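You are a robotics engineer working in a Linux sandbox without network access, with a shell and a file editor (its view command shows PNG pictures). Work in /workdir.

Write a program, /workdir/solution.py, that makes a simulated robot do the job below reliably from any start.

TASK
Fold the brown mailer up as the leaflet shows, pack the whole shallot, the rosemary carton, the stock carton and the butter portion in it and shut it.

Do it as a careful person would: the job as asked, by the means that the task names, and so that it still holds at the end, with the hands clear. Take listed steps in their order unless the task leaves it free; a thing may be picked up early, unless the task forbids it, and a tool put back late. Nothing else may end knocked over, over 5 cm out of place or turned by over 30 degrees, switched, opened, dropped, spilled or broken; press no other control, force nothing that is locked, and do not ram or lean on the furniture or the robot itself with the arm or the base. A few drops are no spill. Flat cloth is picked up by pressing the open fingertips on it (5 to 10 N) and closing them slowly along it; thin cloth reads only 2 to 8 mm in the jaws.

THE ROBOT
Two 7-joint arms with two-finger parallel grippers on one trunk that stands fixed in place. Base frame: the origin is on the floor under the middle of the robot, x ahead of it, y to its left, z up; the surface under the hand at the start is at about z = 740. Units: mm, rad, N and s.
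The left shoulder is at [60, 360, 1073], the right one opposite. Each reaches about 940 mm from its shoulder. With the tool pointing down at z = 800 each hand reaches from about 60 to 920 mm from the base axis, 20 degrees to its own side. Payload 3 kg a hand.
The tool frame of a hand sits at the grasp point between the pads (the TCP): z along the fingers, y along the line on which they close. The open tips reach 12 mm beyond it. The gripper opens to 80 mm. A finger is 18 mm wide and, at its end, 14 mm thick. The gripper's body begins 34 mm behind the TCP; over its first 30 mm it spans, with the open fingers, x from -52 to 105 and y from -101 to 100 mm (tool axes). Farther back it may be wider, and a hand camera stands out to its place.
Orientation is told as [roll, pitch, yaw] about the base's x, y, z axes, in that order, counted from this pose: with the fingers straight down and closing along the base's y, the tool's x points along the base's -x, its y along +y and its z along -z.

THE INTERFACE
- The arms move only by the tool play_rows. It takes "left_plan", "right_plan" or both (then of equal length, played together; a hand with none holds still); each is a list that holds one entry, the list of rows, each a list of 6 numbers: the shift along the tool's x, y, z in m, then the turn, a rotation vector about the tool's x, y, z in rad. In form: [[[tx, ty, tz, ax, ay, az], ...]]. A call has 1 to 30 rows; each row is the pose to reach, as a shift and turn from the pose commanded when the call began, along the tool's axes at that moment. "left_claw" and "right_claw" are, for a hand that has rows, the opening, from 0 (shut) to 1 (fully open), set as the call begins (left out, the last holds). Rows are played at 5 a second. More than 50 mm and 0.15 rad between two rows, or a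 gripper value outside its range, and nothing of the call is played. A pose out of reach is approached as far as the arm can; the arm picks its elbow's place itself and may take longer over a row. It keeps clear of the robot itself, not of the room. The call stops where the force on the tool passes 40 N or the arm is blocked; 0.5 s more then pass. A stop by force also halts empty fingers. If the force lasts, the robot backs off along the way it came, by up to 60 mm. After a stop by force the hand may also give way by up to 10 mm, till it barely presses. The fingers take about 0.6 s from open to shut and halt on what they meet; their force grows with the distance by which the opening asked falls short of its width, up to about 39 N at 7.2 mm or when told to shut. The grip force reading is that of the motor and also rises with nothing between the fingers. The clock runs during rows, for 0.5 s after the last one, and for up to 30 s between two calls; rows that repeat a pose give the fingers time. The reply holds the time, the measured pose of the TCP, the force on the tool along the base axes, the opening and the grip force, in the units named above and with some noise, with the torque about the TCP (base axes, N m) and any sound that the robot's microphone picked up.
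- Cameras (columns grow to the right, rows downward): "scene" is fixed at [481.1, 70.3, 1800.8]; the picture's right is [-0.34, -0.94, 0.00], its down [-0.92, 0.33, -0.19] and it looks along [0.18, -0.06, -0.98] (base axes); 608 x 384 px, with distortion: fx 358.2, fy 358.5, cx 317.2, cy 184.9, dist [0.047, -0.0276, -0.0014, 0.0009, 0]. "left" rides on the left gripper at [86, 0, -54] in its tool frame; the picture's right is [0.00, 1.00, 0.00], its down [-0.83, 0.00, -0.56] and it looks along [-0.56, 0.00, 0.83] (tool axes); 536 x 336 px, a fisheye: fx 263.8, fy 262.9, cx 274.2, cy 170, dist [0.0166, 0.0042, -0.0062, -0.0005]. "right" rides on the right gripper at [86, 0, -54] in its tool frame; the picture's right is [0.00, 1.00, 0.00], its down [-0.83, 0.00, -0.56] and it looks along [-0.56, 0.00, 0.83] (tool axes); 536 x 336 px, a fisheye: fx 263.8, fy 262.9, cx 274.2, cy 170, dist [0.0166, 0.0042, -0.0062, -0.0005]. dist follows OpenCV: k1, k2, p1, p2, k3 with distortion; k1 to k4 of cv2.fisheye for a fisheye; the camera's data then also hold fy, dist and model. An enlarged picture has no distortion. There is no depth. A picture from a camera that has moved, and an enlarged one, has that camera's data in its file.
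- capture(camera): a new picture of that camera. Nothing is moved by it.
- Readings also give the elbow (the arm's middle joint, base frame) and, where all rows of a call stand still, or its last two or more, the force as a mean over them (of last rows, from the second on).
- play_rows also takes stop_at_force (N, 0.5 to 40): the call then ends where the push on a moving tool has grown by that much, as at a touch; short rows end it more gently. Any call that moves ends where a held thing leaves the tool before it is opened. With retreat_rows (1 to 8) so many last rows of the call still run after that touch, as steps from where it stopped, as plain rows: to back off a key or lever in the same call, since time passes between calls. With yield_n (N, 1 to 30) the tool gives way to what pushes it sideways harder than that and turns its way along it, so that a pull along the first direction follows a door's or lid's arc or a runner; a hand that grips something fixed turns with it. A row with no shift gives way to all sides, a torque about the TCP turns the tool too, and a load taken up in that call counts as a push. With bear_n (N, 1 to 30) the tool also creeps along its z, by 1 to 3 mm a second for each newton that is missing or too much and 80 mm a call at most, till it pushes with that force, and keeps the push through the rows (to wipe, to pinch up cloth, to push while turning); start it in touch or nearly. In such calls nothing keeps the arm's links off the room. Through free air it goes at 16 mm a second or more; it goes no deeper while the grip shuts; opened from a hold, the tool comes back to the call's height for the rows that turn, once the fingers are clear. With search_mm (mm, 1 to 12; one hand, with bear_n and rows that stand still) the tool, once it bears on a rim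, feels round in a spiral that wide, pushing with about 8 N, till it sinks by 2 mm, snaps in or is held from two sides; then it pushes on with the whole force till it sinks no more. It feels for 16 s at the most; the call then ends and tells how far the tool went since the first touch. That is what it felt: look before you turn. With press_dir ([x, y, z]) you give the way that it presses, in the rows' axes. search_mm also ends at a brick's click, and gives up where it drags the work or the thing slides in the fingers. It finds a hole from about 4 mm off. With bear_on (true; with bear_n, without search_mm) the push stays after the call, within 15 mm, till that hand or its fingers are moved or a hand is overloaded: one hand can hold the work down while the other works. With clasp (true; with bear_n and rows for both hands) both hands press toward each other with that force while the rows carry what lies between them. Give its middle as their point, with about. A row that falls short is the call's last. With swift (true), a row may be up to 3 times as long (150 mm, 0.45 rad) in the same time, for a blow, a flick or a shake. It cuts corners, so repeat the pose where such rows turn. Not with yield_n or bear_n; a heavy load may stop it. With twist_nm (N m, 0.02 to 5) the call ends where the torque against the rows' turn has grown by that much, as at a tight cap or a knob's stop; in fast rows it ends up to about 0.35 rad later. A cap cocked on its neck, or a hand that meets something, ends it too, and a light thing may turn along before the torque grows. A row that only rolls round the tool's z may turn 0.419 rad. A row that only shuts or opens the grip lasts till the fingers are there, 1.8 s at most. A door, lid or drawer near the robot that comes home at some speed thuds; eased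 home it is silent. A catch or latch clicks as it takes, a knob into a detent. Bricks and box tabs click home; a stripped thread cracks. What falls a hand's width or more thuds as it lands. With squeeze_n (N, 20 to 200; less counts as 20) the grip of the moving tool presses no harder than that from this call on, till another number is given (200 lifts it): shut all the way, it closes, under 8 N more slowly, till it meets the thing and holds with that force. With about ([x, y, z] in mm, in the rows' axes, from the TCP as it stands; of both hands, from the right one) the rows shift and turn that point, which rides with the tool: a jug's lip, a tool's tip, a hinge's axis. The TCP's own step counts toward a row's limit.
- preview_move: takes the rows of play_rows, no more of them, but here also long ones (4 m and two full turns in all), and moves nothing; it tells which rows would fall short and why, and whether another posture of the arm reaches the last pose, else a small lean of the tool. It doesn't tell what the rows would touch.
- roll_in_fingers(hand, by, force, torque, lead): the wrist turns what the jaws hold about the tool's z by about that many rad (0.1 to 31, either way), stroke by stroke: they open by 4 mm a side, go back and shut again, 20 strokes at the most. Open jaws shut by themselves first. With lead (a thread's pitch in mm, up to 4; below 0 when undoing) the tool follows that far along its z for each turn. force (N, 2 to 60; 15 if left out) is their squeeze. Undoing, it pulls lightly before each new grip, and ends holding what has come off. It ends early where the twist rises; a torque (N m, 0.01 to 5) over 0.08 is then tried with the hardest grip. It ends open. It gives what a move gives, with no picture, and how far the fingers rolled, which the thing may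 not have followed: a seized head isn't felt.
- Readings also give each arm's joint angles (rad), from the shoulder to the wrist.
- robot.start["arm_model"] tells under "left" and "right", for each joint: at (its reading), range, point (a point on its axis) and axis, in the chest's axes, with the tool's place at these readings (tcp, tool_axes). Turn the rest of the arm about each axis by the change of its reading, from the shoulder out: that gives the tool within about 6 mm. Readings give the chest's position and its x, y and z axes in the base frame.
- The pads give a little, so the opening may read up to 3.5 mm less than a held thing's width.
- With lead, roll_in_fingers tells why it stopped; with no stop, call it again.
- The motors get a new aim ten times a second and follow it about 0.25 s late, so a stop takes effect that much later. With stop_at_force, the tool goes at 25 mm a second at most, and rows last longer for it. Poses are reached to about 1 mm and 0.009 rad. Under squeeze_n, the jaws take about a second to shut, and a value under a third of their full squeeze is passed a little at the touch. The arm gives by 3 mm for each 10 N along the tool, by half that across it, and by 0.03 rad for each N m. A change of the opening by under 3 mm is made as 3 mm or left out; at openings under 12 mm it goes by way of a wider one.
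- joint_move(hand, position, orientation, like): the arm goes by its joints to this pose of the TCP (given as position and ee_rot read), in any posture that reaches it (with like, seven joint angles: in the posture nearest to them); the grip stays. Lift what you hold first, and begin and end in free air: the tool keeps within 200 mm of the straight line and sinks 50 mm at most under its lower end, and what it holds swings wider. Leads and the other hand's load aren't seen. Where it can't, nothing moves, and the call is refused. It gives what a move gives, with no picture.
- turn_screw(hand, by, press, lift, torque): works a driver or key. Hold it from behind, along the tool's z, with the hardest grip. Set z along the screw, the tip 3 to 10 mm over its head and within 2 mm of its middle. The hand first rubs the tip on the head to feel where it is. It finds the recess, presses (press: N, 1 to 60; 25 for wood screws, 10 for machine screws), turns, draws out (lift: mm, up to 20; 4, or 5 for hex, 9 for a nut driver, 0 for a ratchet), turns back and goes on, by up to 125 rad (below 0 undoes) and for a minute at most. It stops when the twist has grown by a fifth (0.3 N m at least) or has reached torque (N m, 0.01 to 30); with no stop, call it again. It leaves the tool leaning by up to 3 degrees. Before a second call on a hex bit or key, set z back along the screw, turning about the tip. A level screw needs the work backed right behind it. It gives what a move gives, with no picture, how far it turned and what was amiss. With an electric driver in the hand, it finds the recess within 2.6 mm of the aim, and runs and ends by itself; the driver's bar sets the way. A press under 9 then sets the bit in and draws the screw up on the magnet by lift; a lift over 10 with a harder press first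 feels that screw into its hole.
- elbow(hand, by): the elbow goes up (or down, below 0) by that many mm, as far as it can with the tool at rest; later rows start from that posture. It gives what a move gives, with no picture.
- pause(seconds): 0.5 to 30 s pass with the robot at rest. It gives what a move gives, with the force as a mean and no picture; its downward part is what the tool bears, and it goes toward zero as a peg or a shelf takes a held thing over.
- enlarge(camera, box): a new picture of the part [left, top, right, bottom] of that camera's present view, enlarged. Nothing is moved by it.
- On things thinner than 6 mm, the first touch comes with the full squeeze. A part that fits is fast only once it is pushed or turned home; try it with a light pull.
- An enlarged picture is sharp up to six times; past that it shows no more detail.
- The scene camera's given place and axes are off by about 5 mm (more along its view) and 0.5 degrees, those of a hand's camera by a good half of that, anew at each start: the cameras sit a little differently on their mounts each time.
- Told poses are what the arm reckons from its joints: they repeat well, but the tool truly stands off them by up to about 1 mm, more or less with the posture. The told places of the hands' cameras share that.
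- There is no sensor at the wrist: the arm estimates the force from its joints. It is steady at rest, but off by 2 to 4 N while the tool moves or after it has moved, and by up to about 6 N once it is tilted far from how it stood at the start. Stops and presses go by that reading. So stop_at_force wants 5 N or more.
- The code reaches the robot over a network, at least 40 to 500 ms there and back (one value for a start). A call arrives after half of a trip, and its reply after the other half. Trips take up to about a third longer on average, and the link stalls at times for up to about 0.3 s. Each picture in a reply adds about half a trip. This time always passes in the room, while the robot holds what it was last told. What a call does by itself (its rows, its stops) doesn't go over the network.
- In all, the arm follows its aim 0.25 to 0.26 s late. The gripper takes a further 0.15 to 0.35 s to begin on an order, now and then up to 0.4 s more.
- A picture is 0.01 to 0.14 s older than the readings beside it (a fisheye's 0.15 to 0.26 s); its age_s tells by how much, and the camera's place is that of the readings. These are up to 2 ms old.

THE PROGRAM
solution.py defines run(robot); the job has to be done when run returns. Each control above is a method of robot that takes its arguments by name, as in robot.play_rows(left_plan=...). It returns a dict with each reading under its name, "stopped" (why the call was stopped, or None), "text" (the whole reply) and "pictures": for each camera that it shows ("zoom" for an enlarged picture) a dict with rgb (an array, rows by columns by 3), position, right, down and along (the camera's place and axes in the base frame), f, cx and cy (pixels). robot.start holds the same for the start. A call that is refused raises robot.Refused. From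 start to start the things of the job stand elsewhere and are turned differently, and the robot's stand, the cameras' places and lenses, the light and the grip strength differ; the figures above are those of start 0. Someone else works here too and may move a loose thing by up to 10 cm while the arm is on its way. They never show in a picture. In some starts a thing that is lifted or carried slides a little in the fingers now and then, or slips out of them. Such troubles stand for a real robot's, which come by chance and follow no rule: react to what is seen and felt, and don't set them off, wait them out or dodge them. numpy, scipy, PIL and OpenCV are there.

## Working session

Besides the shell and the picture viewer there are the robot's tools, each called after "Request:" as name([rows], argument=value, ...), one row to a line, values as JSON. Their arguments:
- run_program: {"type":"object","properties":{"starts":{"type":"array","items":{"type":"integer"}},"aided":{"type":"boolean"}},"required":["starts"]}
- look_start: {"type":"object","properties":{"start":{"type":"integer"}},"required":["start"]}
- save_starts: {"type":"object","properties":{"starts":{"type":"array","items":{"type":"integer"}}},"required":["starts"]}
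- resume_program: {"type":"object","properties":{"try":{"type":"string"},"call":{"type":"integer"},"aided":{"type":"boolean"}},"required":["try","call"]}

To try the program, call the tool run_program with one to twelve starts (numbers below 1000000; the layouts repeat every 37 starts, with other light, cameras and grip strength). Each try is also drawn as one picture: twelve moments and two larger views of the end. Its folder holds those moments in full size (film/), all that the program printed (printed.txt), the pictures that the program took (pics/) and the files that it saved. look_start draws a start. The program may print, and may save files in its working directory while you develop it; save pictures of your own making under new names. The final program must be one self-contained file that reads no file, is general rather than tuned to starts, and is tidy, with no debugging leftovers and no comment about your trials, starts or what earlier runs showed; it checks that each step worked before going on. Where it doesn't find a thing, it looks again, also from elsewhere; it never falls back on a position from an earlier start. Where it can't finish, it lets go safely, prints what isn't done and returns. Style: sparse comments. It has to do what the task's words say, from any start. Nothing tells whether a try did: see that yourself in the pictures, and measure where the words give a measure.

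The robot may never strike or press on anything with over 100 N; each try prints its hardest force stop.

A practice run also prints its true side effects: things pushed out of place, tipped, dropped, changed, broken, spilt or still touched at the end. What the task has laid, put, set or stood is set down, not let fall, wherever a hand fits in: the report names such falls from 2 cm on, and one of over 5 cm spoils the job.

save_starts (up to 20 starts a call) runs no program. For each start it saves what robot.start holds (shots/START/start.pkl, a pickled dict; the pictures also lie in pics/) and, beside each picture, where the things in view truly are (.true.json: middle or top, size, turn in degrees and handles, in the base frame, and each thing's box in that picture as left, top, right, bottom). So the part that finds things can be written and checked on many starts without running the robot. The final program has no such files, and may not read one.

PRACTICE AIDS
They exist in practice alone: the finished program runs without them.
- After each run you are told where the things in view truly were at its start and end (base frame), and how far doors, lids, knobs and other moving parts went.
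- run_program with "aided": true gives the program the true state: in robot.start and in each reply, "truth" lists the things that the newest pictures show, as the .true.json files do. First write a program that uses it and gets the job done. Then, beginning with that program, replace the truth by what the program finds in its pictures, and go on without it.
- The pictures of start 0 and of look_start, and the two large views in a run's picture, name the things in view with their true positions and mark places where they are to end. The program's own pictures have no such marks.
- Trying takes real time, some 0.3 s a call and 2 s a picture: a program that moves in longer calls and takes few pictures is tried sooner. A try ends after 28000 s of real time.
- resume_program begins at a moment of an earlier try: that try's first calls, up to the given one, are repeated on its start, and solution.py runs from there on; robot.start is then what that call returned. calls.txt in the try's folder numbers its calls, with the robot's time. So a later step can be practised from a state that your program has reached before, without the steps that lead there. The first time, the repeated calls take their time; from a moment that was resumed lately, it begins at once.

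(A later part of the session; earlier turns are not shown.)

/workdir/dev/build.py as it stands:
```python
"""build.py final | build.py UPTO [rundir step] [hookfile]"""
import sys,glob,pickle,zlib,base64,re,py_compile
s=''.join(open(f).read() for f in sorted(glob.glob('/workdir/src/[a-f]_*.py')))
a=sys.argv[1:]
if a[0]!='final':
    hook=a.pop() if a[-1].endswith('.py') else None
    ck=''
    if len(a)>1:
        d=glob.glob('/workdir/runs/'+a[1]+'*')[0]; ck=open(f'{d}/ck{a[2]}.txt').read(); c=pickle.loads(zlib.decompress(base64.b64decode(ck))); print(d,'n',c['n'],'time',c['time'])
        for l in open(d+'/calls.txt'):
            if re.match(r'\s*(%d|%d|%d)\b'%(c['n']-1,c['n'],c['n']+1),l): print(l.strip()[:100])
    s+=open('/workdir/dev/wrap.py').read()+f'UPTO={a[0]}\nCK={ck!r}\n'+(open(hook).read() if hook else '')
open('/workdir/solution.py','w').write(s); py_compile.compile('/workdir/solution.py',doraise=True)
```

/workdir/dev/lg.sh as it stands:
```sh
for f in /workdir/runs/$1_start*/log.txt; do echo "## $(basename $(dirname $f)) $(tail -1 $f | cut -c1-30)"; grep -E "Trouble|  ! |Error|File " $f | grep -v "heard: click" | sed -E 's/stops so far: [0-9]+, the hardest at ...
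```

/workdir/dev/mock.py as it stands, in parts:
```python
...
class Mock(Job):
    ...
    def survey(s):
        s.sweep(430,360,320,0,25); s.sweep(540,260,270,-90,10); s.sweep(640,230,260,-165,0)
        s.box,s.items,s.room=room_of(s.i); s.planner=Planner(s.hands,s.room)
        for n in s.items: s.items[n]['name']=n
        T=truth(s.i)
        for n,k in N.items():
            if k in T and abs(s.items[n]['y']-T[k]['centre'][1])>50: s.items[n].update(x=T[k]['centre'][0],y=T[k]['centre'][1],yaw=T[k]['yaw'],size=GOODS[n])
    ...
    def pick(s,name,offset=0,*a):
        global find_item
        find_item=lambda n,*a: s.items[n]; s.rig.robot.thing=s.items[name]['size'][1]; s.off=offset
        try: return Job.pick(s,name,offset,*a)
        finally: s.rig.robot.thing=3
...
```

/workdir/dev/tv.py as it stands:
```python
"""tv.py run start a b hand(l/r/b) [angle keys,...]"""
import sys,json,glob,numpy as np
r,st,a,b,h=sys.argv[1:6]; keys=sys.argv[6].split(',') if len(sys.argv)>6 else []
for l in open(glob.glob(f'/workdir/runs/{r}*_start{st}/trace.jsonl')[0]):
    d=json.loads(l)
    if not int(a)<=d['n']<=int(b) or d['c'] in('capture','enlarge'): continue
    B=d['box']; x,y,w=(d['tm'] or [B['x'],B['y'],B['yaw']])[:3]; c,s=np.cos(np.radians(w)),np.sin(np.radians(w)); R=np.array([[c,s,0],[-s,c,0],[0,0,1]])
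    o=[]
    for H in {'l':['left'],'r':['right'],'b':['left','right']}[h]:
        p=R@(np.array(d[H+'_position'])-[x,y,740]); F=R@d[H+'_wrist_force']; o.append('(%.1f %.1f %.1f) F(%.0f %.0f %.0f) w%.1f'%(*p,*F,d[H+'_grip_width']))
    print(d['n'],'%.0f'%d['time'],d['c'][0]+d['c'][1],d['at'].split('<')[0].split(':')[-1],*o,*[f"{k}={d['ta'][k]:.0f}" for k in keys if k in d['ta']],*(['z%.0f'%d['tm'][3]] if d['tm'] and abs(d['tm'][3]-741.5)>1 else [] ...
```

```bash
cd /workdir; sed -i "s/find_item=lambda n,\*a: s.items\[n\];/find_item=lambda n,*a: dict(s.items[n],score=2);/; s/for n in s.items: s.items\[n\]\['name'\]=n/for n in s.items: s.items[n].update(name=n,score=2)/" dev/mock.py; python3 dev/mock.py [12] 99 2>&1 | tail -4 | cut -c1-200; python3 dev/build.py 15
```

```text
   fold in a front ear t=418 n=148 sw=15 pics=34 {'slack': (9, 'rq4@fold_ear:555')}
   fold in a front ear t=518 n=181 sw=21 pics=42 {'slack': (5, 'lq4@rest:68<let_go:540')}
   roll and lock a side wall t=662 n=237 sw=26 pics=50 {'slack': (4, 'rq4@rest:68<let_go:540'), 'hand': (34, '@raise_side:610<fold_side:570')}
   roll and lock a side wall t=753 n=275 sw=28 pics=58 {'hand': (24, '@fold_side:584')}
```

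Request:
run_program(starts=[49,50,52,53,54,55,57,60], aided=true)

```text
start 49: the program ran to its end; ended at 1025 s after 516 calls; force stops 0; side effects: none; picture: runs/091_start49/film.png
truly, at the start (base frame, mm): brown mailer middle [558.0, -131.0, 742.0], turned -14.0 degrees; whole shallot middle [336.0, 290.0, 755.0], turned -1.0 degrees; brown mailer inside top [559.0, -127.0, 743.0], turned -14.0 degrees; rosemary carton middle [585.0, 293.0, 751.0], turned -128.0 degrees; stock carton middle [433.0, -339.0, 751.0], turned -97.0 degrees; butter portion middle [563.0, -352.0, 751.0], turned 178.0 degrees; brown mailer tuck flap middle [631.0, 155.0, 742.0], turned to 0.0 degrees (shut 90.0, open 0.0); brown mailer left lid wing middle [491.0, 94.0, 742.0], turned to 0.0 degrees (shut 90.0, open 0.0); brown mailer lid middle [608.0, 62.0, 742.0], turned to -0.0 degrees (shut 90.0, open 0.0); brown mailer left front ear middle [402.0, -194.0, 742.0], turned to -0.0 degrees (shut 90.0, open 0.0); brown mailer front wall middle [534.0, -228.0, 742.0], turned to -0.0 degrees (shut 90.0, open 0.0); brown mailer left back ear middle [451.0, -1.0, 742.0], turned to -0.0 degrees (shut 90.0, open 0.0); brown mailer back wall middle [583.0, -34.0, 742.0], turned to 0.0 degrees (shut 90.0, open 0.0); brown mailer right lid wing middle [725.0, 34.0, 742.0], turned to 0.0 degrees (shut 90.0, open 0.0); brown mailer left outer wall middle [423.0, -96.0, 742.0], turned to 0.0 degrees (shut 90.0, open 0.0); brown mailer left wall top middle [389.0, -88.0, 742.0], turned to -0.0 degrees (shut 90.0, open 0.0)
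truly, at the end (base frame, mm): brown mailer middle [498.0, 4.0, 741.0], turned -90.0 degrees; whole shallot middle [468.0, 2.0, 758.0], turned 36.0 degrees; brown mailer inside top [502.0, 4.0, 743.0], turned -90.0 degrees; rosemary carton middle [505.0, 53.0, 754.0], turned 180.0 degrees; stock carton middle [490.0, -50.0, 754.0], turned 179.0 degrees; butter portion middle [527.0, -8.0, 754.0], turned 180.0 degrees; decaf pod middle [432.0, 470.0, 762.0], turned 60.0 degrees; brown mailer left wall top middle [498.0, 109.0, 805.0], turned to 84.1 degrees (shut 90.0, open 0.0); brown mailer right wall top middle [498.0, -101.0, 805.0], turned to 80.0 degrees (shut 90.0, open 0.0); dark roast pod middle [350.0, 470.0, 762.0], turned -40.0 degrees; brown mailer left outer wall middle [498.0, 113.0, 773.0], turned to 89.6 degrees (shut 90.0, open 0.0); brown mailer left front ear middle [459.0, 109.0, 772.0], turned to 89.6 degrees (shut 90.0, open 0.0); brown mailer left lid wing middle [497.0, 100.0, 780.0], turned to 93.3 degrees (shut 90.0, open 0.0); brown mailer left inner wall middle [498.0, 106.0, 774.0], turned to 95.2 degrees (shut 90.0, open 0.0); brown mailer right outer wall middle [498.0, -104.0, 773.0], turned to 89.6 degrees (shut 90.0, open 0.0); brown mailer right front ear middle [460.0, -101.0, 772.0], turned to 89.6 degrees (shut 90.0, open 0.0)
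truly, parts that move: brown mailer tuck flap turns from 90 (shut) to 0 (open) degrees: 0 at the start, -0.1 to 110.7 on the way, 89.8 at the end; brown mailer left lid wing turns from 90 (shut) to 0 (open) degrees: 0 at the start, 0 to 157.5 on the way, 93.3 at the end; brown mailer lid turns from 90 (shut) to 0 (open) degrees: -0 at the start, -0.9 to 89.8 on the way, 89.8 at the end; brown mailer left front ear turns from 90 (shut) to 0 (open) degrees: -0 at the start, -0 to 138.8 on the way, 89.6 at the end; brown mailer front wall turns from 90 (shut) to 0 (open) degrees: -0 at the start, -0 to 126.6 on the way, 89.2 at the end; brown mailer left back ear turns from 90 (shut) to 0 (open) degrees: -0 at the start, -0 to 139.7 on the way, 89.6 at the end; brown mailer back wall turns from 90 (shut) to 0 (open) degrees: 0 at the start, 0 to 136.6 on the way, 91.1 at the end; brown mailer right lid wing turns from 90 (shut) to 0 (open) degrees: 0 at the start, -0.3 to 157.1 on the way, 93.1 at the end

start 50: the program ran to its end; ended at 962 s after 513 calls; force stops 0; side effects: none; picture: runs/091_start50/film.png
truly, at the start (base frame, mm): brown mailer middle [535.0, -75.0, 742.0], turned -6.0 degrees; whole shallot middle [411.0, 268.0, 755.0], turned -104.0 degrees; brown mailer inside top [535.0, -71.0, 743.0], turned -6.0 degrees; rosemary carton middle [661.0, 370.0, 751.0], turned 109.0 degrees; stock carton middle [399.0, -344.0, 751.0], turned 152.0 degrees; butter portion middle [673.0, -362.0, 751.0], turned 8.0 degrees; brown mailer lid middle [555.0, 123.0, 742.0], turned to -0.0 degrees (shut 90.0, open 0.0); brown mailer tuck flap middle [565.0, 218.0, 742.0], turned to 0.0 degrees (shut 90.0, open 0.0); brown mailer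 front wall middle [525.0, -175.0, 742.0], turned to -0.0 degrees (shut 90.0, open 0.0); brown mailer right lid wing middle [676.0, 113.0, 742.0], turned to -0.0 degrees (shut 90.0, open 0.0); brown mailer left lid wing middle [436.0, 138.0, 742.0], turned to 0.0 degrees (shut 90.0, open 0.0); brown mailer back wall middle [545.0, 25.0, 742.0], turned to -0.0 degrees (shut 90.0, open 0.0); brown mailer left front ear middle [390.0, -160.0, 742.0], turned to -0.0 degrees (shut 90.0, open 0.0); brown mailer right front ear middle [660.0, -188.0, 742.0], turned to -0.0 degrees (shut 90.0, open 0.0); brown mailer right back ear middle [680.0, 10.0, 742.0], turned to -0.0 degrees (shut 90.0, open 0.0); brown mailer left back ear middle [410.0, 38.0, 742.0], turned to -0.0 degrees (shut 90.0, open 0.0)
truly, at the end (base frame, mm): brown mailer middle [487.0, 3.0, 741.0], turned -86.0 degrees; whole shallot middle [454.0, -7.0, 758.0], turned -143.0 degrees; brown mailer inside top [491.0, 3.0, 743.0], turned -86.0 degrees; rosemary carton middle [490.0, 51.0, 754.0], turned -176.0 degrees; stock carton middle [481.0, -53.0, 754.0], turned -175.0 degrees; butter portion middle [517.0, -8.0, 754.0], turned 3.0 degrees; brown mailer left wall top middle [480.0, 108.0, 805.0], turned to 87.3 degrees (shut 90.0, open 0.0); brown mailer right wall top middle [494.0, -102.0, 805.0], turned to 80.0 degrees (shut 90.0, open 0.0); brown mailer left outer wall middle [480.0, 111.0, 773.0], turned to 89.6 degrees (shut 90.0, open 0.0); brown mailer left lid wing middle [479.0, 97.0, 780.0], turned to 94.7 degrees (shut 90.0, open 0.0); brown mailer left inner wall middle [480.0, 104.0, 774.0], turned to 92.0 degrees (shut 90.0, open 0.0); brown mailer right outer wall middle [494.0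, -106.0, 773.0], turned to 89.6 degrees (shut 90.0, open 0.0); brown mailer right front ear middle [456.0, -105.0, 772.0], turned to 89.6 degrees (shut 90.0, open 0.0); brown mailer left back ear middle [517.0, 110.0, 771.0], turned to 89.6 degrees (shut 90.0, open 0.0); brown mailer left front ear middle [442.0, 105.0, 772.0], turned to 89.6 degrees (shut 90.0, open 0.0); brown mailer right lid wing middle [492.0, -93.0, 780.0], turned to 93.1 degrees (shut 90.0, open 0.0)
truly, parts that move: brown mailer lid turns from 90 (shut) to 0 (open) degrees: -0 at the start, -1.6 to 89.3 on the way, 89.3 at the end; brown mailer tuck flap turns from 90 (shut) to 0 (open) degrees: 0 at the start, -0.1 to 108.1 on the way, 90.3 at the end; brown mailer front wall turns from 90 (shut) to 0 (open) degrees: -0 at the start, -0 to 126.6 on the way, 89.2 at the end; brown mailer right lid wing turns from 90 (shut) to 0 (open) degrees: -0 at the start, -0.3 to 157.7 on the way, 93.1 at the end; brown mailer left lid wing turns from 90 (shut) to 0 (open) degrees: 0 at the start, 0 to 159.7 on the way, 94.7 at the end; brown mailer back wall turns from 90 (shut) to 0 (open) degrees: -0 at the start, -0 to 137.1 on the way, 91.1 at the end; brown mailer left front ear turns from 90 (shut) to 0 (open) degrees: -0 at the start, -0 to 140.7 on the way, 89.6 at the end; brown mailer right front ear turns from 90 (shut) to 0 (open) degrees: -0 at the start, -0 to 140.6 on the way, 89.6 at the end

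start 52: the program ran to its end; ended at 1049 s after 539 calls; force stops 3, the hardest at 40 N; side effects: none; picture: runs/091_start52/film.png
truly, at the start (base frame, mm): brown mailer middle [464.0, -95.0, 741.0], turned -69.0 degrees; whole shallot middle [567.0, 117.0, 755.0], turned -127.0 degrees; brown mailer inside top [467.0, -94.0, 743.0], turned -69.0 degrees; rosemary carton middle [612.0, 239.0, 751.0], turned 83.0 degrees; stock carton middle [393.0, -488.0, 751.0], turned -103.0 degrees; butter portion middle [626.0, -385.0, 751.0], turned -23.0 degrees; brown mailer right inner wall middle [540.0, -290.0, 741.0], turned to 0.0 degrees (shut 90.0, open 0.0); brown mailer right wall top middle [528.0, -258.0, 741.0], turned to 0.0 degrees (shut 90.0, open 0.0); brown mailer left wall top middle [400.0, 67.0, 741.0], turned to 0.0 degrees (shut 90.0, open 0.0); brown mailer left outer wall middle [413.0, 35.0, 741.0], turned to 0.0 degrees (shut 90.0, open 0.0); brown mailer right outer wall middle [515.0, -226.0, 741.0], turned to 0.0 degrees (shut 90.0, open 0.0); brown mailer left inner wall middle [387.0, 99.0, 741.0], turned to 0.0 degrees (shut 90.0, open 0.0); brown mailer right back ear middle [606.0, -186.0, 741.0], turned to 0.0 degrees (shut 90.0, open 0.0); brown mailer left back ear middle [506.0, 68.0, 741.0], turned to 0.0 degrees (shut 90.0, open 0.0); brown mailer left front ear middle [322.0, -5.0, 741.0], turned to -0.0 degrees (shut 90.0, open 0.0); brown mailer right front ear middle [421.0, -258.0, 741.0], turned to -0.0 degrees (shut 90.0, open 0.0)
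truly, at the end (base frame, mm): brown mailer middle [488.0, -31.0, 741.0], turned -92.0 degrees; brown mailer inside top [492.0, -31.0, 743.0], turned -92.0 degrees; rosemary carton middle [496.0, 17.0, 754.0], turned -2.0 degrees; butter portion middle [517.0, -43.0, 754.0], turned -1.0 degrees; decaf pod middle [432.0, 420.0, 762.0], turned 60.0 degrees; brown mailer right wall top middle [485.0, -136.0, 805.0], turned to 85.5 degrees (shut 90.0, open 0.0); dark roast pod middle [350.0, 420.0, 762.0], turned -40.0 degrees; brown mailer right outer wall middle [485.0, -139.0, 773.0], turned to 89.6 degrees (shut 90.0, open 0.0); brown mailer right lid wing middle [485.0, -126.0, 780.0], turned to 94.5 degrees (shut 90.0, open 0.0); brown mailer right inner wall middle [485.0, -132.0, 774.0], turned to 93.9 degrees (shut 90.0, open 0.0); dark roast pod middle [432.0, 500.0, 762.0], turned 10.0 degrees; brown mailer left wall top middle [491.0, 75.0, 805.0], turned to 80.7 degrees (shut 90.0, open 0.0); decaf pod middle [350.0, 500.0, 762.0], turned -90.0 degrees; brown mailer left outer wall middle [491.0, 78.0, 773.0], turned to 89.6 degrees (shut 90.0, open 0.0); brown mailer left front ear middle [453.0, 76.0, 772.0], turned to 89.6 degrees (shut 90.0, open 0.0); brown mailer left inner wall middle [491.0, 71.0, 775.0], turned to 98.6 degrees (shut 90.0, open 0.0)
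truly, parts that move: brown mailer right inner wall turns from 90 (shut) to 0 (open) degrees: 0 at the start, 0 to 110.1 on the way, 93.9 at the end; brown mailer right wall top turns from 90 (shut) to 0 (open) degrees: 0 at the start, 0 to 98.3 on the way, 85.5 at the end; brown mailer left wall top turns from 90 (shut) to 0 (open) degrees: 0 at the start, 0 to 98.7 on the way, 80.7 at the end; brown mailer left outer wall turns from 90 (shut) to 0 (open) degrees: 0 at the start, 0 to 90.4 on the way, 89.6 at the end; brown mailer right outer wall turns from 90 (shut) to 0 (open) degrees: 0 at the start, -1 to 92.7 on the way, 89.6 at the end; brown mailer left inner wall turns from 90 (shut) to 0 (open) degrees: 0 at the start, 0 to 111.2 on the way, 98.6 at the end; brown mailer right back ear turns from 90 (shut) to 0 (open) degrees: 0 at the start, 0 to 138.4 on the way, 89.6 at the end; brown mailer left back ear turns from 90 (shut) to 0 (open) degrees: 0 at the start, 0 to 140.4 on the way, 89.6 at the end

start 53: the program ran to its end; ended at 1132 s after 541 calls; force stops 1, the hardest at 40 N; side effects: none; picture: runs/091_start53/film.png
truly, at the start (base frame, mm): brown mailer middle [467.0, -16.0, 742.0], turned 22.0 degrees; whole shallot middle [398.0, 375.0, 755.0], turned 74.0 degrees; brown mailer inside top [465.0, -12.0, 743.0], turned 22.0 degrees; rosemary carton middle [566.0, 318.0, 751.0], turned 124.0 degrees; stock carton middle [572.0, -316.0, 751.0], turned 165.0 degrees; butter portion middle [415.0, -304.0, 751.0], turned 91.0 degrees; brown mailer right lid wing middle [503.0, 216.0, 742.0], turned to 0.0 degrees (shut 90.0, open 0.0); brown mailer right back ear middle [555.0, 127.0, 742.0], turned to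 -0.0 degrees (shut 90.0, open 0.0); brown mailer right front ear middle [630.0, -57.0, 742.0], turned to -0.0 degrees (shut 90.0, open 0.0); brown mailer front wall middle [504.0, -109.0, 742.0], turned to -0.0 degrees (shut 90.0, open 0.0); brown mailer tuck flap middle [356.0, 257.0, 742.0], turned to 0.0 degrees (shut 90.0, open 0.0); brown mailer lid middle [392.0, 169.0, 742.0], turned to -0.0 degrees (shut 90.0, open 0.0); brown mailer back wall middle [429.0, 77.0, 742.0], turned to 0.0 degrees (shut 90.0, open 0.0); brown mailer right wall top middle [629.0, 50.0, 742.0], turned to -0.0 degrees (shut 90.0, open 0.0); brown mailer right inner wall middle [660.0, 63.0, 742.0], turned to -0.0 degrees (shut 90.0, open 0.0); brown mailer right outer wall middle [596.0, 37.0, 742.0], turned to 0.0 degrees (shut 90.0, open 0.0)
truly, at the end (base frame, mm): brown mailer middle [493.0, 4.0, 741.0], turned -91.0 degrees; whole shallot middle [459.0, -3.0, 758.0], turned -143.0 degrees; brown mailer inside top [497.0, 4.0, 743.0], turned -91.0 degrees; rosemary carton middle [501.0, 49.0, 754.0], turned 179.0 degrees; stock carton middle [484.0, -50.0, 754.0], turned 180.0 degrees; butter portion middle [522.0, -11.0, 754.0], turned 179.0 degrees; brown mailer left wall top middle [495.0, 109.0, 804.0], turned to 91.7 degrees (shut 90.0, open 0.0); rosemary seedling middle [455.0, -520.0, 791.0], turned -90.0 degrees; brown mailer right wall top middle [491.0, -101.0, 805.0], turned to 81.7 degrees (shut 90.0, open 0.0); purple basil seedling middle [550.0, -520.0, 791.0], turned -90.0 degrees; brown mailer left outer wall middle [495.0, 113.0, 773.0], turned to 89.6 degrees (shut 90.0, open 0.0); brown mailer left front ear middle [457.0, 110.0, 772.0], turned to 89.6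 degrees (shut 90.0, open 0.0); golden thyme seedling middle [360.0, -520.0, 791.0], turned -90.0 degrees; brown mailer left lid wing middle [494.0, 100.0, 780.0], turned to 94.1 degrees (shut 90.0, open 0.0); brown mailer left inner wall middle [495.0, 106.0, 773.0], turned to 87.6 degrees (shut 90.0, open 0.0); brown mailer right outer wall middle [491.0, -104.0, 773.0], turned to 89.6 degrees (shut 90.0, open 0.0)
truly, parts that move: brown mailer right lid wing turns from 90 (shut) to 0 (open) degrees: 0 at the start, -0.1 to 157.1 on the way, 93 at the end; brown mailer right back ear turns from 90 (shut) to 0 (open) degrees: -0 at the start, -0 to 139.2 on the way, 89.6 at the end; brown mailer right front ear turns from 90 (shut) to 0 (open) degrees: -0 at the start, -0 to 139.3 on the way, 89.6 at the end; brown mailer front wall turns from 90 (shut) to 0 (open) degrees: -0 at the start, -0 to 126.6 on the way, 89.2 at the end; brown mailer tuck flap turns from 90 (shut) to 0 (open) degrees: 0 at the start, -0.1 to 111.9 on the way, 90 at the end; brown mailer lid turns from 90 (shut) to 0 (open) degrees: -0 at the start, -1.3 to 89.6 on the way, 89.6 at the end; brown mailer back wall turns from 90 (shut) to 0 (open) degrees: 0 at the start, 0 to 136.7 on the way, 91.1 at the end; brown mailer right wall top turns from 90 (shut) to 0 (open) degrees: -0 at the start, -0.2 to 98.8 on the way, 81.7 at the end

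start 54: the program ran to its end; ended at 974 s after 502 calls; force stops 0; side effects: none; picture: runs/091_start54/film.png
truly, at the start (base frame, mm): brown mailer middle [548.0, 68.0, 742.0], turned 161.0 degrees; whole shallot middle [399.0, 332.0, 755.0], turned 123.0 degrees; brown mailer inside top [547.0, 64.0, 743.0], turned 161.0 degrees; rosemary carton middle [529.0, 330.0, 751.0], turned -26.0 degrees; stock carton middle [359.0, -283.0, 751.0], turned -145.0 degrees; butter portion middle [482.0, -425.0, 751.0], turned 100.0 degrees; brown mailer left lid wing middle [595.0, -162.0, 742.0], turned to 0.0 degrees (shut 90.0, open 0.0); brown mailer right front ear middle [453.0, 207.0, 742.0], turned to -0.0 degrees (shut 90.0, open 0.0); brown mailer tuck flap middle [450.0, -210.0, 742.0], turned to 0.0 degrees (shut 90.0, open 0.0); brown mailer front wall middle [582.0, 162.0, 742.0], turned to -0.0 degrees (shut 90.0, open 0.0); brown mailer left back ear middle [643.0, -71.0, 742.0], turned to -0.0 degrees (shut 90.0, open 0.0); brown mailer lid middle [482.0, -120.0, 742.0], turned to -0.0 degrees (shut 90.0, open 0.0); decaf pod middle [432.0, 470.0, 762.0], turned 60.0 degrees; brown mailer right outer wall middle [416.0, 114.0, 742.0], turned to 0.0 degrees (shut 90.0, open 0.0); brown mailer right wall top middle [383.0, 126.0, 742.0], turned to -0.0 degrees (shut 90.0, open 0.0); brown mailer right inner wall middle [351.0, 137.0, 742.0], turned to -0.0 degrees (shut 90.0, open 0.0)
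truly, at the end (base frame, mm): brown mailer middle [481.0, 0.0, 741.0], turned -89.0 degrees; whole shallot middle [446.0, -6.0, 758.0], turned -148.0 degrees; brown mailer inside top [485.0, 0.0, 743.0], turned -89.0 degrees; rosemary carton middle [487.0, 48.0, 754.0], turned 1.0 degrees; stock carton middle [472.0, -54.0, 754.0], turned -179.0 degrees; decaf pod middle [432.0, 470.0, 762.0], turned 60.0 degrees; brown mailer right wall top middle [483.0, -106.0, 805.0], turned to 90.3 degrees (shut 90.0, open 0.0); brown mailer left wall top middle [479.0, 105.0, 805.0], turned to 79.8 degrees (shut 90.0, open 0.0); dark roast pod middle [350.0, 470.0, 762.0], turned -40.0 degrees; brown mailer right outer wall middle [483.0, -109.0, 773.0], turned to 89.6 degrees (shut 90.0, open 0.0); brown mailer left outer wall middle [479.0, 108.0, 773.0], turned to 89.6 degrees (shut 90.0, open 0.0); brown mailer right front ear middle [445.0, -106.0, 772.0], turned to 89.6 degrees (shut 90.0, open 0.0); brown mailer left lid wing middle [478.0, 96.0, 780.0], turned to 91.6 degrees (shut 90.0, open 0.0); brown mailer right lid wing middle [482.0, -95.0, 780.0], turned to 95.4 degrees (shut 90.0, open 0.0); brown mailer left inner wall middle [479.0, 101.0, 775.0], turned to 99.4 degrees (shut 90.0, open 0.0); brown mailer right inner wall middle [483.0, -102.0, 773.0], turned to 89.1 degrees (shut 90.0, open 0.0)
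truly, parts that move: brown mailer left lid wing turns from 90 (shut) to 0 (open) degrees: 0 at the start, -0.4 to 155.8 on the way, 91.6 at the end; brown mailer right front ear turns from 90 (shut) to 0 (open) degrees: -0 at the start, -0 to 139.7 on the way, 89.6 at the end; brown mailer tuck flap turns from 90 (shut) to 0 (open) degrees: 0 at the start, -0.3 to 109.6 on the way, 90.3 at the end; brown mailer front wall turns from 90 (shut) to 0 (open) degrees: -0 at the start, -0 to 126 on the way, 89.2 at the end; brown mailer left back ear turns from 90 (shut) to 0 (open) degrees: -0 at the start, -0 to 139.9 on the way, 89.6 at the end; brown mailer lid turns from 90 (shut) to 0 (open) degrees: -0 at the start, -1.2 to 89.3 on the way, 89.3 at the end; brown mailer right outer wall turns from 90 (shut) to 0 (open) degrees: 0 at the start, -0.9 to 91.7 on the way, 89.6 at the end; brown mailer right wall top turns from 90 (shut) to 0 (open) degrees: -0 at the start, -0 to 98.1 on the way, 90.3 at the end

start 55: the program ran to its end; ended at 978 s after 516 calls; force stops 0; side effects: none; picture: runs/091_start55/film.png
truly, at the start (base frame, mm): brown mailer middle [464.0, -53.0, 741.0], turned -81.0 degrees; whole shallot middle [444.0, 306.0, 755.0], turned 143.0 degrees; brown mailer inside top [468.0, -53.0, 743.0], turned -81.0 degrees; rosemary carton middle [630.0, 212.0, 751.0], turned 19.0 degrees; stock carton middle [461.0, -459.0, 751.0], turned 16.0 degrees; butter portion middle [557.0, -395.0, 751.0], turned 78.0 degrees; brown mailer right inner wall middle [499.0, -260.0, 741.0], turned to 0.0 degrees (shut 90.0, open 0.0); brown mailer left back ear middle [540.0, 97.0, 741.0], turned to 0.0 degrees (shut 90.0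, open 0.0); brown mailer right wall top middle [493.0, -226.0, 741.0], turned to 0.0 degrees (shut 90.0, open 0.0); brown mailer left inner wall middle [430.0, 153.0, 741.0], turned to 0.0 degrees (shut 90.0, open 0.0); brown mailer left wall top middle [436.0, 119.0, 741.0], turned to 0.0 degrees (shut 90.0, open 0.0); brown mailer left lid wing middle [643.0, 99.0, 741.0], turned to 0.0 degrees (shut 90.0, open 0.0); brown mailer right outer wall middle [487.0, -192.0, 741.0], turned to 0.0 degrees (shut 90.0, open 0.0); brown mailer left outer wall middle [441.0, 85.0, 741.0], turned to 0.0 degrees (shut 90.0, open 0.0); brown mailer right back ear middle [585.0, -171.0, 741.0], turned to 0.0 degrees (shut 90.0, open 0.0); brown mailer right front ear middle [389.0, -204.0, 741.0], turned to -0.0 degrees (shut 90.0, open 0.0)
truly, at the end (base frame, mm): brown mailer middle [484.0, -6.0, 741.0], turned -91.0 degrees; whole shallot middle [450.0, -16.0, 758.0], turned -145.0 degrees; brown mailer inside top [488.0, -6.0, 743.0], turned -91.0 degrees; rosemary carton middle [490.0, 41.0, 754.0], turned -1.0 degrees; decaf pod middle [432.0, 470.0, 762.0], turned 60.0 degrees; brown mailer right wall top middle [482.0, -111.0, 805.0], turned to 87.4 degrees (shut 90.0, open 0.0); brown mailer left wall top middle [485.0, 100.0, 805.0], turned to 80.9 degrees (shut 90.0, open 0.0); dark roast pod middle [350.0, 470.0, 762.0], turned -40.0 degrees; brown mailer right outer wall middle [482.0, -114.0, 773.0], turned to 89.6 degrees (shut 90.0, open 0.0); brown mailer right lid wing middle [481.0, -101.0, 780.0], turned to 93.6 degrees (shut 90.0, open 0.0); brown mailer right front ear middle [444.0, -110.0, 772.0], turned to 89.6 degrees (shut 90.0, open 0.0); brown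 mailer right inner wall middle [482.0, -107.0, 774.0], turned to 91.9 degrees (shut 90.0, open 0.0); brown mailer left outer wall middle [485.0, 103.0, 773.0], turned to 89.6 degrees (shut 90.0, open 0.0); brown mailer left front ear middle [447.0, 100.0, 772.0], turned to 89.6 degrees (shut 90.0, open 0.0); brown mailer left inner wall middle [485.0, 96.0, 775.0], turned to 98.4 degrees (shut 90.0, open 0.0); brown mailer left lid wing middle [484.0, 90.0, 780.0], turned to 93.6 degrees (shut 90.0, open 0.0)
truly, parts that move: brown mailer right inner wall turns from 90 (shut) to 0 (open) degrees: 0 at the start, 0 to 111.5 on the way, 91.9 at the end; brown mailer left back ear turns from 90 (shut) to 0 (open) degrees: 0 at the start, 0 to 142.7 on the way, 89.6 at the end; brown mailer right wall top turns from 90 (shut) to 0 (open) degrees: 0 at the start, 0 to 99 on the way, 87.4 at the end; brown mailer left inner wall turns from 90 (shut) to 0 (open) degrees: 0 at the start, 0 to 112.8 on the way, 98.4 at the end; brown mailer left wall top turns from 90 (shut) to 0 (open) degrees: 0 at the start, 0 to 98.6 on the way, 80.9 at the end; brown mailer left lid wing turns from 90 (shut) to 0 (open) degrees: 0 at the start, 0 to 158.3 on the way, 93.6 at the end; brown mailer right outer wall turns from 90 (shut) to 0 (open) degrees: 0 at the start, -1.1 to 94.1 on the way, 89.6 at the end; brown mailer left outer wall turns from 90 (shut) to 0 (open) degrees: 0 at the start, -0.2 to 90.4 on the way, 89.6 at the end

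start 57: the program ran to its end; ended at 1000 s after 508 calls; force stops 0; side effects: none; picture: runs/091_start57/film.png
truly, at the start (base frame, mm): brown mailer middle [671.0, -216.0, 742.0], turned 2.0 degrees; whole shallot middle [547.0, 368.0, 755.0], turned -115.0 degrees; brown mailer inside top [671.0, -212.0, 743.0], turned 2.0 degrees; rosemary carton middle [510.0, 191.0, 751.0], turned 161.0 degrees; stock carton middle [400.0, -220.0, 751.0], turned 87.0 degrees; butter portion middle [487.0, -429.0, 751.0], turned -67.0 degrees; brown mailer tuck flap middle [661.0, 79.0, 742.0], turned to 0.0 degrees (shut 90.0, open 0.0); brown mailer left front ear middle [538.0, -320.0, 742.0], turned to -0.0 degrees (shut 90.0, open 0.0); brown mailer left outer wall middle [531.0, -221.0, 742.0], turned to 0.0 degrees (shut 90.0, open 0.0); brown mailer left wall top middle [496.0, -222.0, 742.0], turned to -0.0 degrees (shut 90.0, open 0.0); brown mailer left inner wall middle [462.0, -223.0, 742.0], turned to -0.0 degrees (shut 90.0, open 0.0); brown mailer lid middle [664.0, -17.0, 742.0], turned to -0.0 degrees (shut 90.0, open 0.0); brown mailer left lid wing middle [543.0, -19.0, 742.0], turned to 0.0 degrees (shut 90.0, open 0.0); brown mailer front wall middle [674.0, -316.0, 742.0], turned to -0.0 degrees (shut 90.0, open 0.0); brown mailer left back ear middle [531.0, -121.0, 742.0], turned to -0.0 degrees (shut 90.0, open 0.0); brown mailer right lid wing middle [784.0, -10.0, 742.0], turned to 0.0 degrees (shut 90.0, open 0.0)
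truly, at the end (base frame, mm): brown mailer middle [475.0, -1.0, 741.0], turned -89.0 degrees; brown mailer inside top [479.0, -1.0, 743.0], turned -89.0 degrees; stock carton middle [465.0, -54.0, 754.0], turned 1.0 degrees; butter portion middle [504.0, -13.0, 754.0], turned 2.0 degrees; decaf pod middle [532.0, 470.0, 762.0], turned 60.0 degrees; brown mailer right wall top middle [476.0, -106.0, 805.0], turned to 79.9 degrees (shut 90.0, open 0.0); brown mailer left wall top middle [473.0, 104.0, 805.0], turned to 85.5 degrees (shut 90.0, open 0.0); brown mailer right outer wall middle [476.0, -110.0, 773.0], turned to 89.6 degrees (shut 90.0, open 0.0); brown mailer left outer wall middle [473.0, 107.0, 773.0], turned to 89.6 degrees (shut 90.0, open 0.0); brown mailer right lid wing middle [475.0, -97.0, 780.0], turned to 93.7 degrees (shut 90.0, open 0.0); brown mailer right inner wall middle [476.0, -103.0, 775.0], turned to 99.3 degrees (shut 90.0, open 0.0); brown mailer right front ear middle [438.0, -107.0, 772.0], turned to 89.6 degrees (shut 90.0, open 0.0); brown mailer left lid wing middle [472.0, 95.0, 780.0], turned to 92.7 degrees (shut 90.0, open 0.0); brown mailer left inner wall middle [473.0, 100.0, 774.0], turned to 93.8 degrees (shut 90.0, open 0.0); brown mailer left front ear middle [435.0, 103.0, 772.0], turned to 89.6 degrees (shut 90.0, open 0.0); brown mailer left back ear middle [510.0, 105.0, 771.0], turned to 89.6 degrees (shut 90.0, open 0.0)
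truly, parts that move: brown mailer tuck flap turns from 90 (shut) to 0 (open) degrees: 0 at the start, -0.1 to 108.6 on the way, 90.2 at the end; brown mailer left front ear turns from 90 (shut) to 0 (open) degrees: -0 at the start, -0 to 142.7 on the way, 89.6 at the end; brown mailer left outer wall turns from 90 (shut) to 0 (open) degrees: 0 at the start, -0.4 to 93.7 on the way, 89.6 at the end; brown mailer left wall top turns from 90 (shut) to 0 (open) degrees: -0 at the start, -0 to 98.4 on the way, 85.5 at the end; brown mailer left inner wall turns from 90 (shut) to 0 (open) degrees: -0 at the start, -0 to 114.5 on the way, 93.8 at the end; brown mailer lid turns from 90 (shut) to 0 (open) degrees: -0 at the start, -2.1 to 89.5 on the way, 89.5 at the end; brown mailer left lid wing turns from 90 (shut) to 0 (open) degrees: 0 at the start, 0 to 156.6 on the way, 92.7 at the end; brown mailer front wall turns from 90 (shut) to 0 (open) degrees: -0 at the start, -0 to 126 on the way, 89.2 at the end

start 60: the program ran to its end; ended at 928 s after 485 calls; force stops 6, the hardest at 40 N; side effects: rosemary carton was let fall 4 cm into its place; picture: runs/091_start60/film.png
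truly, at the start (base frame, mm): brown mailer middle [419.0, -19.0, 742.0], turned -134.0 degrees; whole shallot middle [255.0, 222.0, 755.0], turned -165.0 degrees; brown mailer inside top [422.0, -21.0, 743.0], turned -134.0 degrees; rosemary carton middle [521.0, 341.0, 751.0], turned -73.0 degrees; stock carton middle [448.0, -366.0, 751.0], turned 109.0 degrees; butter portion middle [338.0, -264.0, 751.0], turned -122.0 degrees; leaflet middle [823.0, 68.0, 873.0], turned -87.0 degrees; brown mailer left inner wall middle [564.0, 133.0, 742.0], turned to -0.0 degrees (shut 90.0, open 0.0); brown mailer left wall top middle [540.0, 108.0, 742.0], turned to -0.0 degrees (shut 90.0, open 0.0); brown mailer tuck flap middle [633.0, -222.0, 742.0], turned to 0.0 degrees (shut 90.0, open 0.0); brown mailer left outer wall middle [516.0, 83.0, 742.0], turned to 0.0 degrees (shut 90.0, open 0.0); brown mailer right lid wing middle [482.0, -245.0, 742.0], turned to 0.0 degrees (shut 90.0, open 0.0); brown mailer lid middle [564.0, -156.0, 742.0], turned to -0.0 degrees (shut 90.0, open 0.0); brown mailer left back ear middle [585.0, 12.0, 742.0], turned to -0.0 degrees (shut 90.0, open 0.0); brown mailer left front ear middle [441.0, 148.0, 742.0], turned to -0.0 degrees (shut 90.0, open 0.0); brown mailer back wall middle [492.0, -88.0, 742.0], turned to 0.0 degrees (shut 90.0, open 0.0)
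truly, at the end (base frame, mm): brown mailer middle [451.0, 4.0, 741.0], turned -86.0 degrees; whole shallot middle [397.0, 359.0, 755.0], turned 178.0 degrees; brown mailer inside top [455.0, 4.0, 743.0], turned -86.0 degrees; rosemary carton middle [412.0, 53.0, 791.0], turned 4.0 degrees; stock carton middle [452.0, -364.0, 751.0], turned 180.0 degrees; butter portion middle [481.0, -7.0, 754.0], turned -176.0 degrees; brown mailer left lid wing middle [514.0, 129.0, 874.0], turned to -0.4 degrees (shut 90.0, open 0.0); brown mailer right lid wing middle [530.0, -112.0, 874.0], turned to 0.1 degrees (shut 90.0, open 0.0); brown mailer left wall top middle [445.0, 109.0, 805.0], turned to 81.9 degrees (shut 90.0, open 0.0); brown mailer right wall top middle [458.0, -101.0, 805.0], turned to 81.1 degrees (shut 90.0, open 0.0); brown mailer tuck flap middle [523.0, 9.0, 967.0], turned to -0.0 degrees (shut 90.0, open 0.0); brown mailer left outer wall middle [444.0, 112.0, 773.0], turned to 89.6 degrees (shut 90.0, open 0.0); brown mailer left back ear middle [483.0, 112.0, 772.0], turned to 89.6 degrees (shut 90.0, open 0.0); brown mailer left inner wall middle [445.0, 105.0, 774.0], turned to 97.4 degrees (shut 90.0, open 0.0); brown mailer right outer wall middle [458.0, -104.0, 773.0], turned to 89.6 degrees (shut 90.0, open 0.0); brown mailer right inner wall middle [458.0, -97.0, 775.0], turned to 98.2 degrees (shut 90.0, open 0.0)
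truly, parts that move: brown mailer left inner wall turns from 90 (shut) to 0 (open) degrees: -0 at the start, -0 to 111.2 on the way, 97.4 at the end; brown mailer left wall top turns from 90 (shut) to 0 (open) degrees: -0 at the start, -0 to 98.2 on the way, 81.9 at the end; brown mailer tuck flap turns from 90 (shut) to 0 (open) degrees: 0 at the start, -0.1 to 0 on the way, -0 at the end; brown mailer left outer wall turns from 90 (shut) to 0 (open) degrees: 0 at the start, -1.8 to 93.5 on the way, 89.6 at the end; brown mailer right lid wing turns from 90 (shut) to 0 (open) degrees: 0 at the start, 0 to 0.1 on the way, 0.1 at the end; brown mailer lid turns from 90 (shut) to 0 (open) degrees: -0 at the start, -1 to 1.7 on the way, -0.5 at the end; brown mailer left back ear turns from 90 (shut) to 0 (open) degrees: -0 at the start, -0 to 139 on the way, 89.6 at the end; brown mailer left front ear turns from 90 (shut) to 0 (open) degrees: -0 at the start, -0 to 141.7 on the way, 89.6 at the end
```

```bash
cd /workdir; bash dev/lg.sh 091 170 14; sed -n '/== 9/,$p' runs/091_start60/log.txt | cut -c1-175 | sed -E 's/front=90.*//' 
```

```text
## 091_start49 [516 1025] DONE (498 4 -90) er
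[498 996]   ! shut:1928 stopped in row 8 (right hand): the held thing left the tool; the commanded pose is now the measured one
## 091_start50 [513 962] DONE (485 2 -86) err
[36 76] Trouble: missed the shallot
## 091_start52 [539 1049] DONE (489 -31 -91) 
[29 65]   ! carry:1388<set_down:1393<park:1420 stopped in row 7 (left hand): the held thing left the tool; the commanded pose is now the measured one
[29 65] Trouble: stopped in row 7 (left hand): the held thing left the tool; the commanded pose is now the measured one
[81 159]   ! lift_edge:1554<raise_front:1538 40 N / stopped in row 4 (right hand): OVER
[82 160]   ! lift_edge:1554<raise_front:1538 40 N / stopped in row 3 (right hand): OVER
[84 162]   ! lift_edge:1554<raise_front:1538 40 N / stopped in row 2 (right hand): OVER
[521 1020]   ! shut:1928 40 N / stopped in row 8 (left hand): the held thing left the tool; the commanded pose is now the measured one
## 091_start53 [541 1132] DONE (493 -0 -91) e
[268 616]   ! move:1804<lock_side:1813<fold_side:1746 40 N / stopped in row 4 (right hand): OVER
[427 913] Trouble: the shallot does not stay put
## 091_start54 [502 974] DONE (479 -1 -89) er
## 091_start55 [516 978] DONE (484 -6 -91) er
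[380 754]   ! carry:1388<put_in:1457<pack:1439 stopped in row 5 (right hand): the held thing left the tool; the commanded pose is now the measured one
[380 754] Trouble: stopped in row 5 (right hand): the held thing left the tool; the commanded pose is now the measured one
## 091_start57 [508 1000] DONE (473 -1 -89) e
[352 734] Trouble: missed the rosemary
## 091_start60 [485 928] NOT DONE pack the ro
[74 148]   ! lift_edge:1553<raise_front:1538 40 N / stopped in row 4 (left hand): OVER
[76 151]   ! lift_edge:1554<raise_front:1538 40 N / stopped in row 3 (left hand): OVER
[397 806]   ! put_in:1465<pack:1439 40 N / stopped in row 7 (left hand): the held thing left the tool; the commanded pose is now the measured one
[397 806] Trouble: stopped in row 7 (left hand): the held thing left the tool; the commanded pose is now the measured one
[410 824]   ! nudge:1492<pack:1444 40 N / stopped in row 8 (left hand): OVER
[410 824] Trouble: stopped in row 8 (left hand): OVER
[360 749] == 9 pack the butter
[367 761]   item butter (560 -376 0) w38 sc1.35 err(-0.6 0.2 0)
[373 771]   inhand butter 18.5 18.9
[376 774]   obs confirm:1323<put_in:1466 sh1.00 n321 sp0.3 (458 1 -88) err(0.6 -0.6 0.2) 
[385 786]   inside butter 0.96 [[-6, 30], [-6, 66]][13, 30, 14]
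[386 789]    ok cpu2 real1830 (458 1 -88) err(0.5 -1.6 0.2) 
[386 789] == 10 pack the rosemary
[390 794]   item rosemary (498 376 0) w45 sc1.35 err(-2.7 0.2 0)
[396 804]   inhand rosemary -1.0 1.8
[397 806]   ! put_in:1465<pack:1439 stops so far: 2, the hardest at 40 N / stopped in row 7 (left hand): the held thing left the tool; the commanded pose is now the measured o
[397 806] Trouble: stopped in row 7 (left hand): the held thing left the tool; the commanded pose is now the measured one
[407 818]   obs 2009 sh1.00 n390 sp0.4 (458 1 -88) err(1.1 -1.8 0.1) 
[409 821]   inside rosemary 0.69 [[-94, -34], [-66, 0]][-54, -43, 54] butter 0.94 [[-6, 30], [-6, 64]][13, 30, 14]
[410 824]   ! nudge:1492<pack:1444 stops so far: 3, the hardest at 40 N / stopped in row 8 (left hand): the force on the tool passed its limit at 40 N (the readings are from a
[410 824] Trouble: stopped in row 8 (left hand): the force on the tool passed its limit at 40 N (the readings are from after the stop); the commanded pose is now the measured 
[421 837]   obs 2009 sh1.00 n399 sp0.4 (455 1 -88) err(1.3 -2.3 -0.2) 
[423 841]   inside rosemary 0.69 [[-94, -34], [-66, 2]][-54, -44, 54] butter 0.97 [[-6, 30], [-8, 64]][13, 30, 14]
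[424 843]   ! nudge:1492<pack:1444 stops so far: 4, the hardest at 40 N / stopped in row 8 (left hand): the force on the tool passed its limit at 40 N (the readings are from a
[424 843] Trouble: stopped in row 8 (left hand): the force on the tool passed its limit at 40 N (the readings are from after the stop); the commanded pose is now the measured 
[435 856]   obs 2009 sh1.00 n395 sp0.4 (454 2 -88) err(1.0 -2.3 0.0) 
[437 860]   inside rosemary 0.69 [[-96, -34], [-66, 0]][-55, -43, 54] butter 0.96 [[-6, 30], [-8, 64]][13, 30, 14]
[445 871]   inside rosemary 0.70 [[-92, -33], [-66, 2]][-53, -40, 53] butter 0.99 [[-6, 30], [-12, 62]][13, 29, 14]
[446 874]   ! nudge:1492<pack:1444 stops so far: 5, the hardest at 40 N / stopped in row 8 (left hand): the force on the tool passed its limit at 40 N (the readings are from a
[446 874] Trouble: stopped in row 8 (left hand): the force on the tool passed its limit at 40 N (the readings are from after the stop); the commanded pose is now the measured 
[457 886]   obs 2009 sh1.00 n394 sp0.4 (451 3 -87) err(1.1 -2.7 -0.1) 
[459 890]   inside rosemary 0.74 [[-94, -32], [-66, 6]][-53, -41, 53] butter 0.97 [[-6, 30], [-8, 66]][13, 28, 14]
[467 901]   inside rosemary 0.75 [[-90, -30], [-66, 8]][-52, -38, 51] butter 0.97 [[-6, 30], [-10, 62]][13, 29, 14]
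[475 912]   inside rosemary 0.74 [[-90, -30], [-66, 8]][-52, -37, 51] butter 0.96 [[-6, 30], [-12, 62]][13, 29, 14]
[476 915]   ! nudge:1492<pack:1444 stops so far: 6, the hardest at 40 N / stopped in row 8 (left hand): the force on the tool passed its limit at 40 N (the readings are from a
[476 915] Trouble: stopped in row 8 (left hand): the force on the tool passed its limit at 40 N (the readings are from after the stop); the commanded pose is now the measured 
[485 928] Trouble: stopped in row 8 (left hand): the force on the tool passed its limit at 40 N (the readings are from after the stop); the commanded pose is now the measured 
[485 928] NOT DONE pack the rosemary
```

```bash
cd /workdir; ls runs/091_start60/pics | grep png | tail -32 | tr '\n' ' '; sed -n '395,400p' runs/091_start60/calls.txt | cut -c1-120; grep -n -B12 -A6 "does not stay" runs/091_start53/log.txt | cut -c1-120; python3 dev/tv.py 091 52 76 88 b front; python3 dev/tv.py 091 60 71 80 b front
```

```text
356_left.png 357_right.png 363_left.png 364_right.png 371_left.png 372_right.png 383_left.png 384_right.png 406_left.png 407_right.png 414_right.png 420_right.png 422_left.png 423_right.png 433_right.png 438_left.png 444_left.png 454_left.png 455_right.png 457_left.png 469_left.png 470_right.png 472_left.png 483_left.png 484_right.png 486_left.png 494_left.png 506_left.png 507_right.png 509_left.png 517_left.png 525_left.png 395 803.7 s play_rows
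396 803.8 s capture
397 805.8 s play_rows
398 806.9 s pause
399 807.9 s play_rows
400 809.5 s play_rows
63-[393 843]   item stock (536 -364 -0) w34 sc1.35 err(-0.6 0.1 -0)
64-[399 854]   inhand stock 13.0 13.9
65-[402 856]   obs confirm:1323<put_in:1466 sh1.00 n343 sp0.4 (491 1 -91) err(0.9 -1.0 -0.2) front=90/90 back=89/89 Lfe=
66-[410 870]   inside butter 1.00 [[-4, 32], [-8, 64]][14, 30, 14] rosemary 1.03 [[-68, -22], [-52, 66]][-46, 7, 14] sto
67-[411 874]    ok cpu2 real1976 (491 1 -91) err(-0.1 -0.4 -0.3) front=90 back=89 Lfe=90/90 Lbe=90 Lo=90/90 Lt=81/80 Li=
68-[411 874] == 12 pack the shallot
69-[414 878]   item shallot (399 372 70) w34 sc1.19 err(0.9 -3.4 -4)
70-[419 887]   item shallot (397 367 73) w34 sc1.32 err(-0.6 -7.5 -1)
71-[421 894]   item shallot (399 371 70) w34 sc1.08 err(1.0 -3.6 -4)
72-[423 900]   item shallot (398 368 71) w34 sc1.30 err(-0.1 -7.5 -3)
73-[425 907]   item shallot (399 371 69) w34 sc1.19 err(1.2 -3.6 -5)
74-[427 913]   item shallot (398 368 71) w34 sc1.29 err(0.1 -7.3 -3)
75:[427 913] Trouble: the shallot does not stay put
76-[437 928]   obs 2009 sh1.00 n497 sp0.4 (491 -2 -91) err(2.6 -0.3 -0.1) front=90 back=89 Lfe=90/90 Lbe=90 Lo=90/90 Lt=
77-[439 932]   inside butter 1.00 [[-4, 32], [-8, 66]][14, 30, 14] rosemary 1.05 [[-68, -22], [-52, 66]][-46, 7, 14] sto
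78-[443 940]   item shallot (399 371 70) w34 sc1.13 err(1.1 -3.7 -4)
79-[445 947]   item shallot (398 367 72) w34 sc1.32 err(-0.4 -8.0 -2)
80-[447 953]   item shallot (399 371 71) w34 sc1.15 err(1.2 -3.7 -3)
81-[453 967]   inhand shallot 0.0 -2.0
78 154 pl 1550 (-36.6 12.3 17.9) F(-3 1 19) w79.0 (-39.1 -152.1 20.5) F(-2 -2 2) w0.0 front=0  
79 156 pl 1551 (-36.6 12.3 17.9) F(-2 1 18) w79.0 (-39.1 -152.9 15.0) F(-1 -1 2) w0.0 front=0  
80 157 pl 1553 (-36.6 12.3 17.9) F(-2 1 18) w79.0 (-38.8 -150.5 12.8) F(-1 -1 3) w0.0 front=0  
81 159 pl 1554 (-36.5 10.0 18.2) F(-0 2 3) w79.4 (-38.5 -149.7 13.5) F(-1 -6 1) w8.0 front=0  STOP
82 160 pl 1554 (-36.9 7.5 18.2) F(-1 1 1) w79.4 (-38.5 -149.4 12.5) F(-1 1 2) w0.0 front=1  STOP
83 161 pl 1554 (-36.9 7.5 17.9) F(-2 -0 13) w79.4 (-38.9 -148.5 12.6) F(0 0 2) w0.0 front=1  
84 162 pl 1554 (-37.2 7.2 18.2) F(-0 1 1) w79.4 (-38.3 -147.6 12.5) F(-3 1 2) w0.0 front=1  STOP
85 164 pl 1554 (-37.2 7.2 17.9) F(-1 -0 17) w79.4 (-38.7 -146.7 12.7) F(-2 1 2) w0.0 front=1  
86 165 pl 1554 (-37.2 7.2 17.9) F(-1 -0 17) w79.4 (-38.7 -146.6 12.7) F(-2 1 2) w0.0 front=1  
87 166 pl 1554 (-37.2 7.2 17.9) F(-1 -0 17) w79.4 (-38.4 -145.9 12.8) F(-3 -1 2) w0.0 front=1  
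88 168 pl 1554 (-37.2 7.2 17.9) F(-1 -0 17) w79.4 (-38.3 -145.2 12.5) F(-2 -5 3) w0.0 front=1  
72 145 pl 1550 (37.5 -152.9 20.4) F(1 -1 0) w0.0 (39.1 12.3 17.9) F(2 1 18) w79.8 front=0  
73 147 pl 1551 (37.9 -153.2 14.9) F(0 -1 -1) w0.0 (39.1 12.3 17.9) F(3 1 18) w79.8 front=0  
74 148 pl 1553 (38.0 -151.3 12.4) F(-0 -0 -2) w0.0 (39.1 12.2 18.2) F(-1 1 0) w79.8 front=0  STOP
75 150 pl 1553 (38.2 -151.5 12.6) F(-0 -0 -2) w0.0 (39.1 12.2 17.9) F(-0 1 20) w79.8 front=0  
76 151 pl 1554 (37.4 -150.7 12.3) F(0 -1 -0) w0.0 (39.1 12.5 18.2) F(-1 1 3) w80.0 front=0  STOP
77 153 pl 1554 (37.9 -146.1 12.4) F(1 -5 -2) w0.0 (39.1 12.4 17.9) F(-0 4 22) w80.0 front=0  
78 154 pl 1554 (37.9 -145.4 12.5) F(-2 -9 0) w0.0 (39.1 12.4 17.9) F(-0 4 22) w80.0 front=0  
79 159 pl 1557 (37.9 -130.9 52.4) F(-0 -13 2) w0.0 (39.1 12.2 17.9) F(1 5 21) w80.0 front=40  
80 160 pl 1558 (37.4 -164.8 57.1) F(1 1 -0) w0.0 (39.1 12.2 17.9) F(1 5 20) w80.0 front=15  
```

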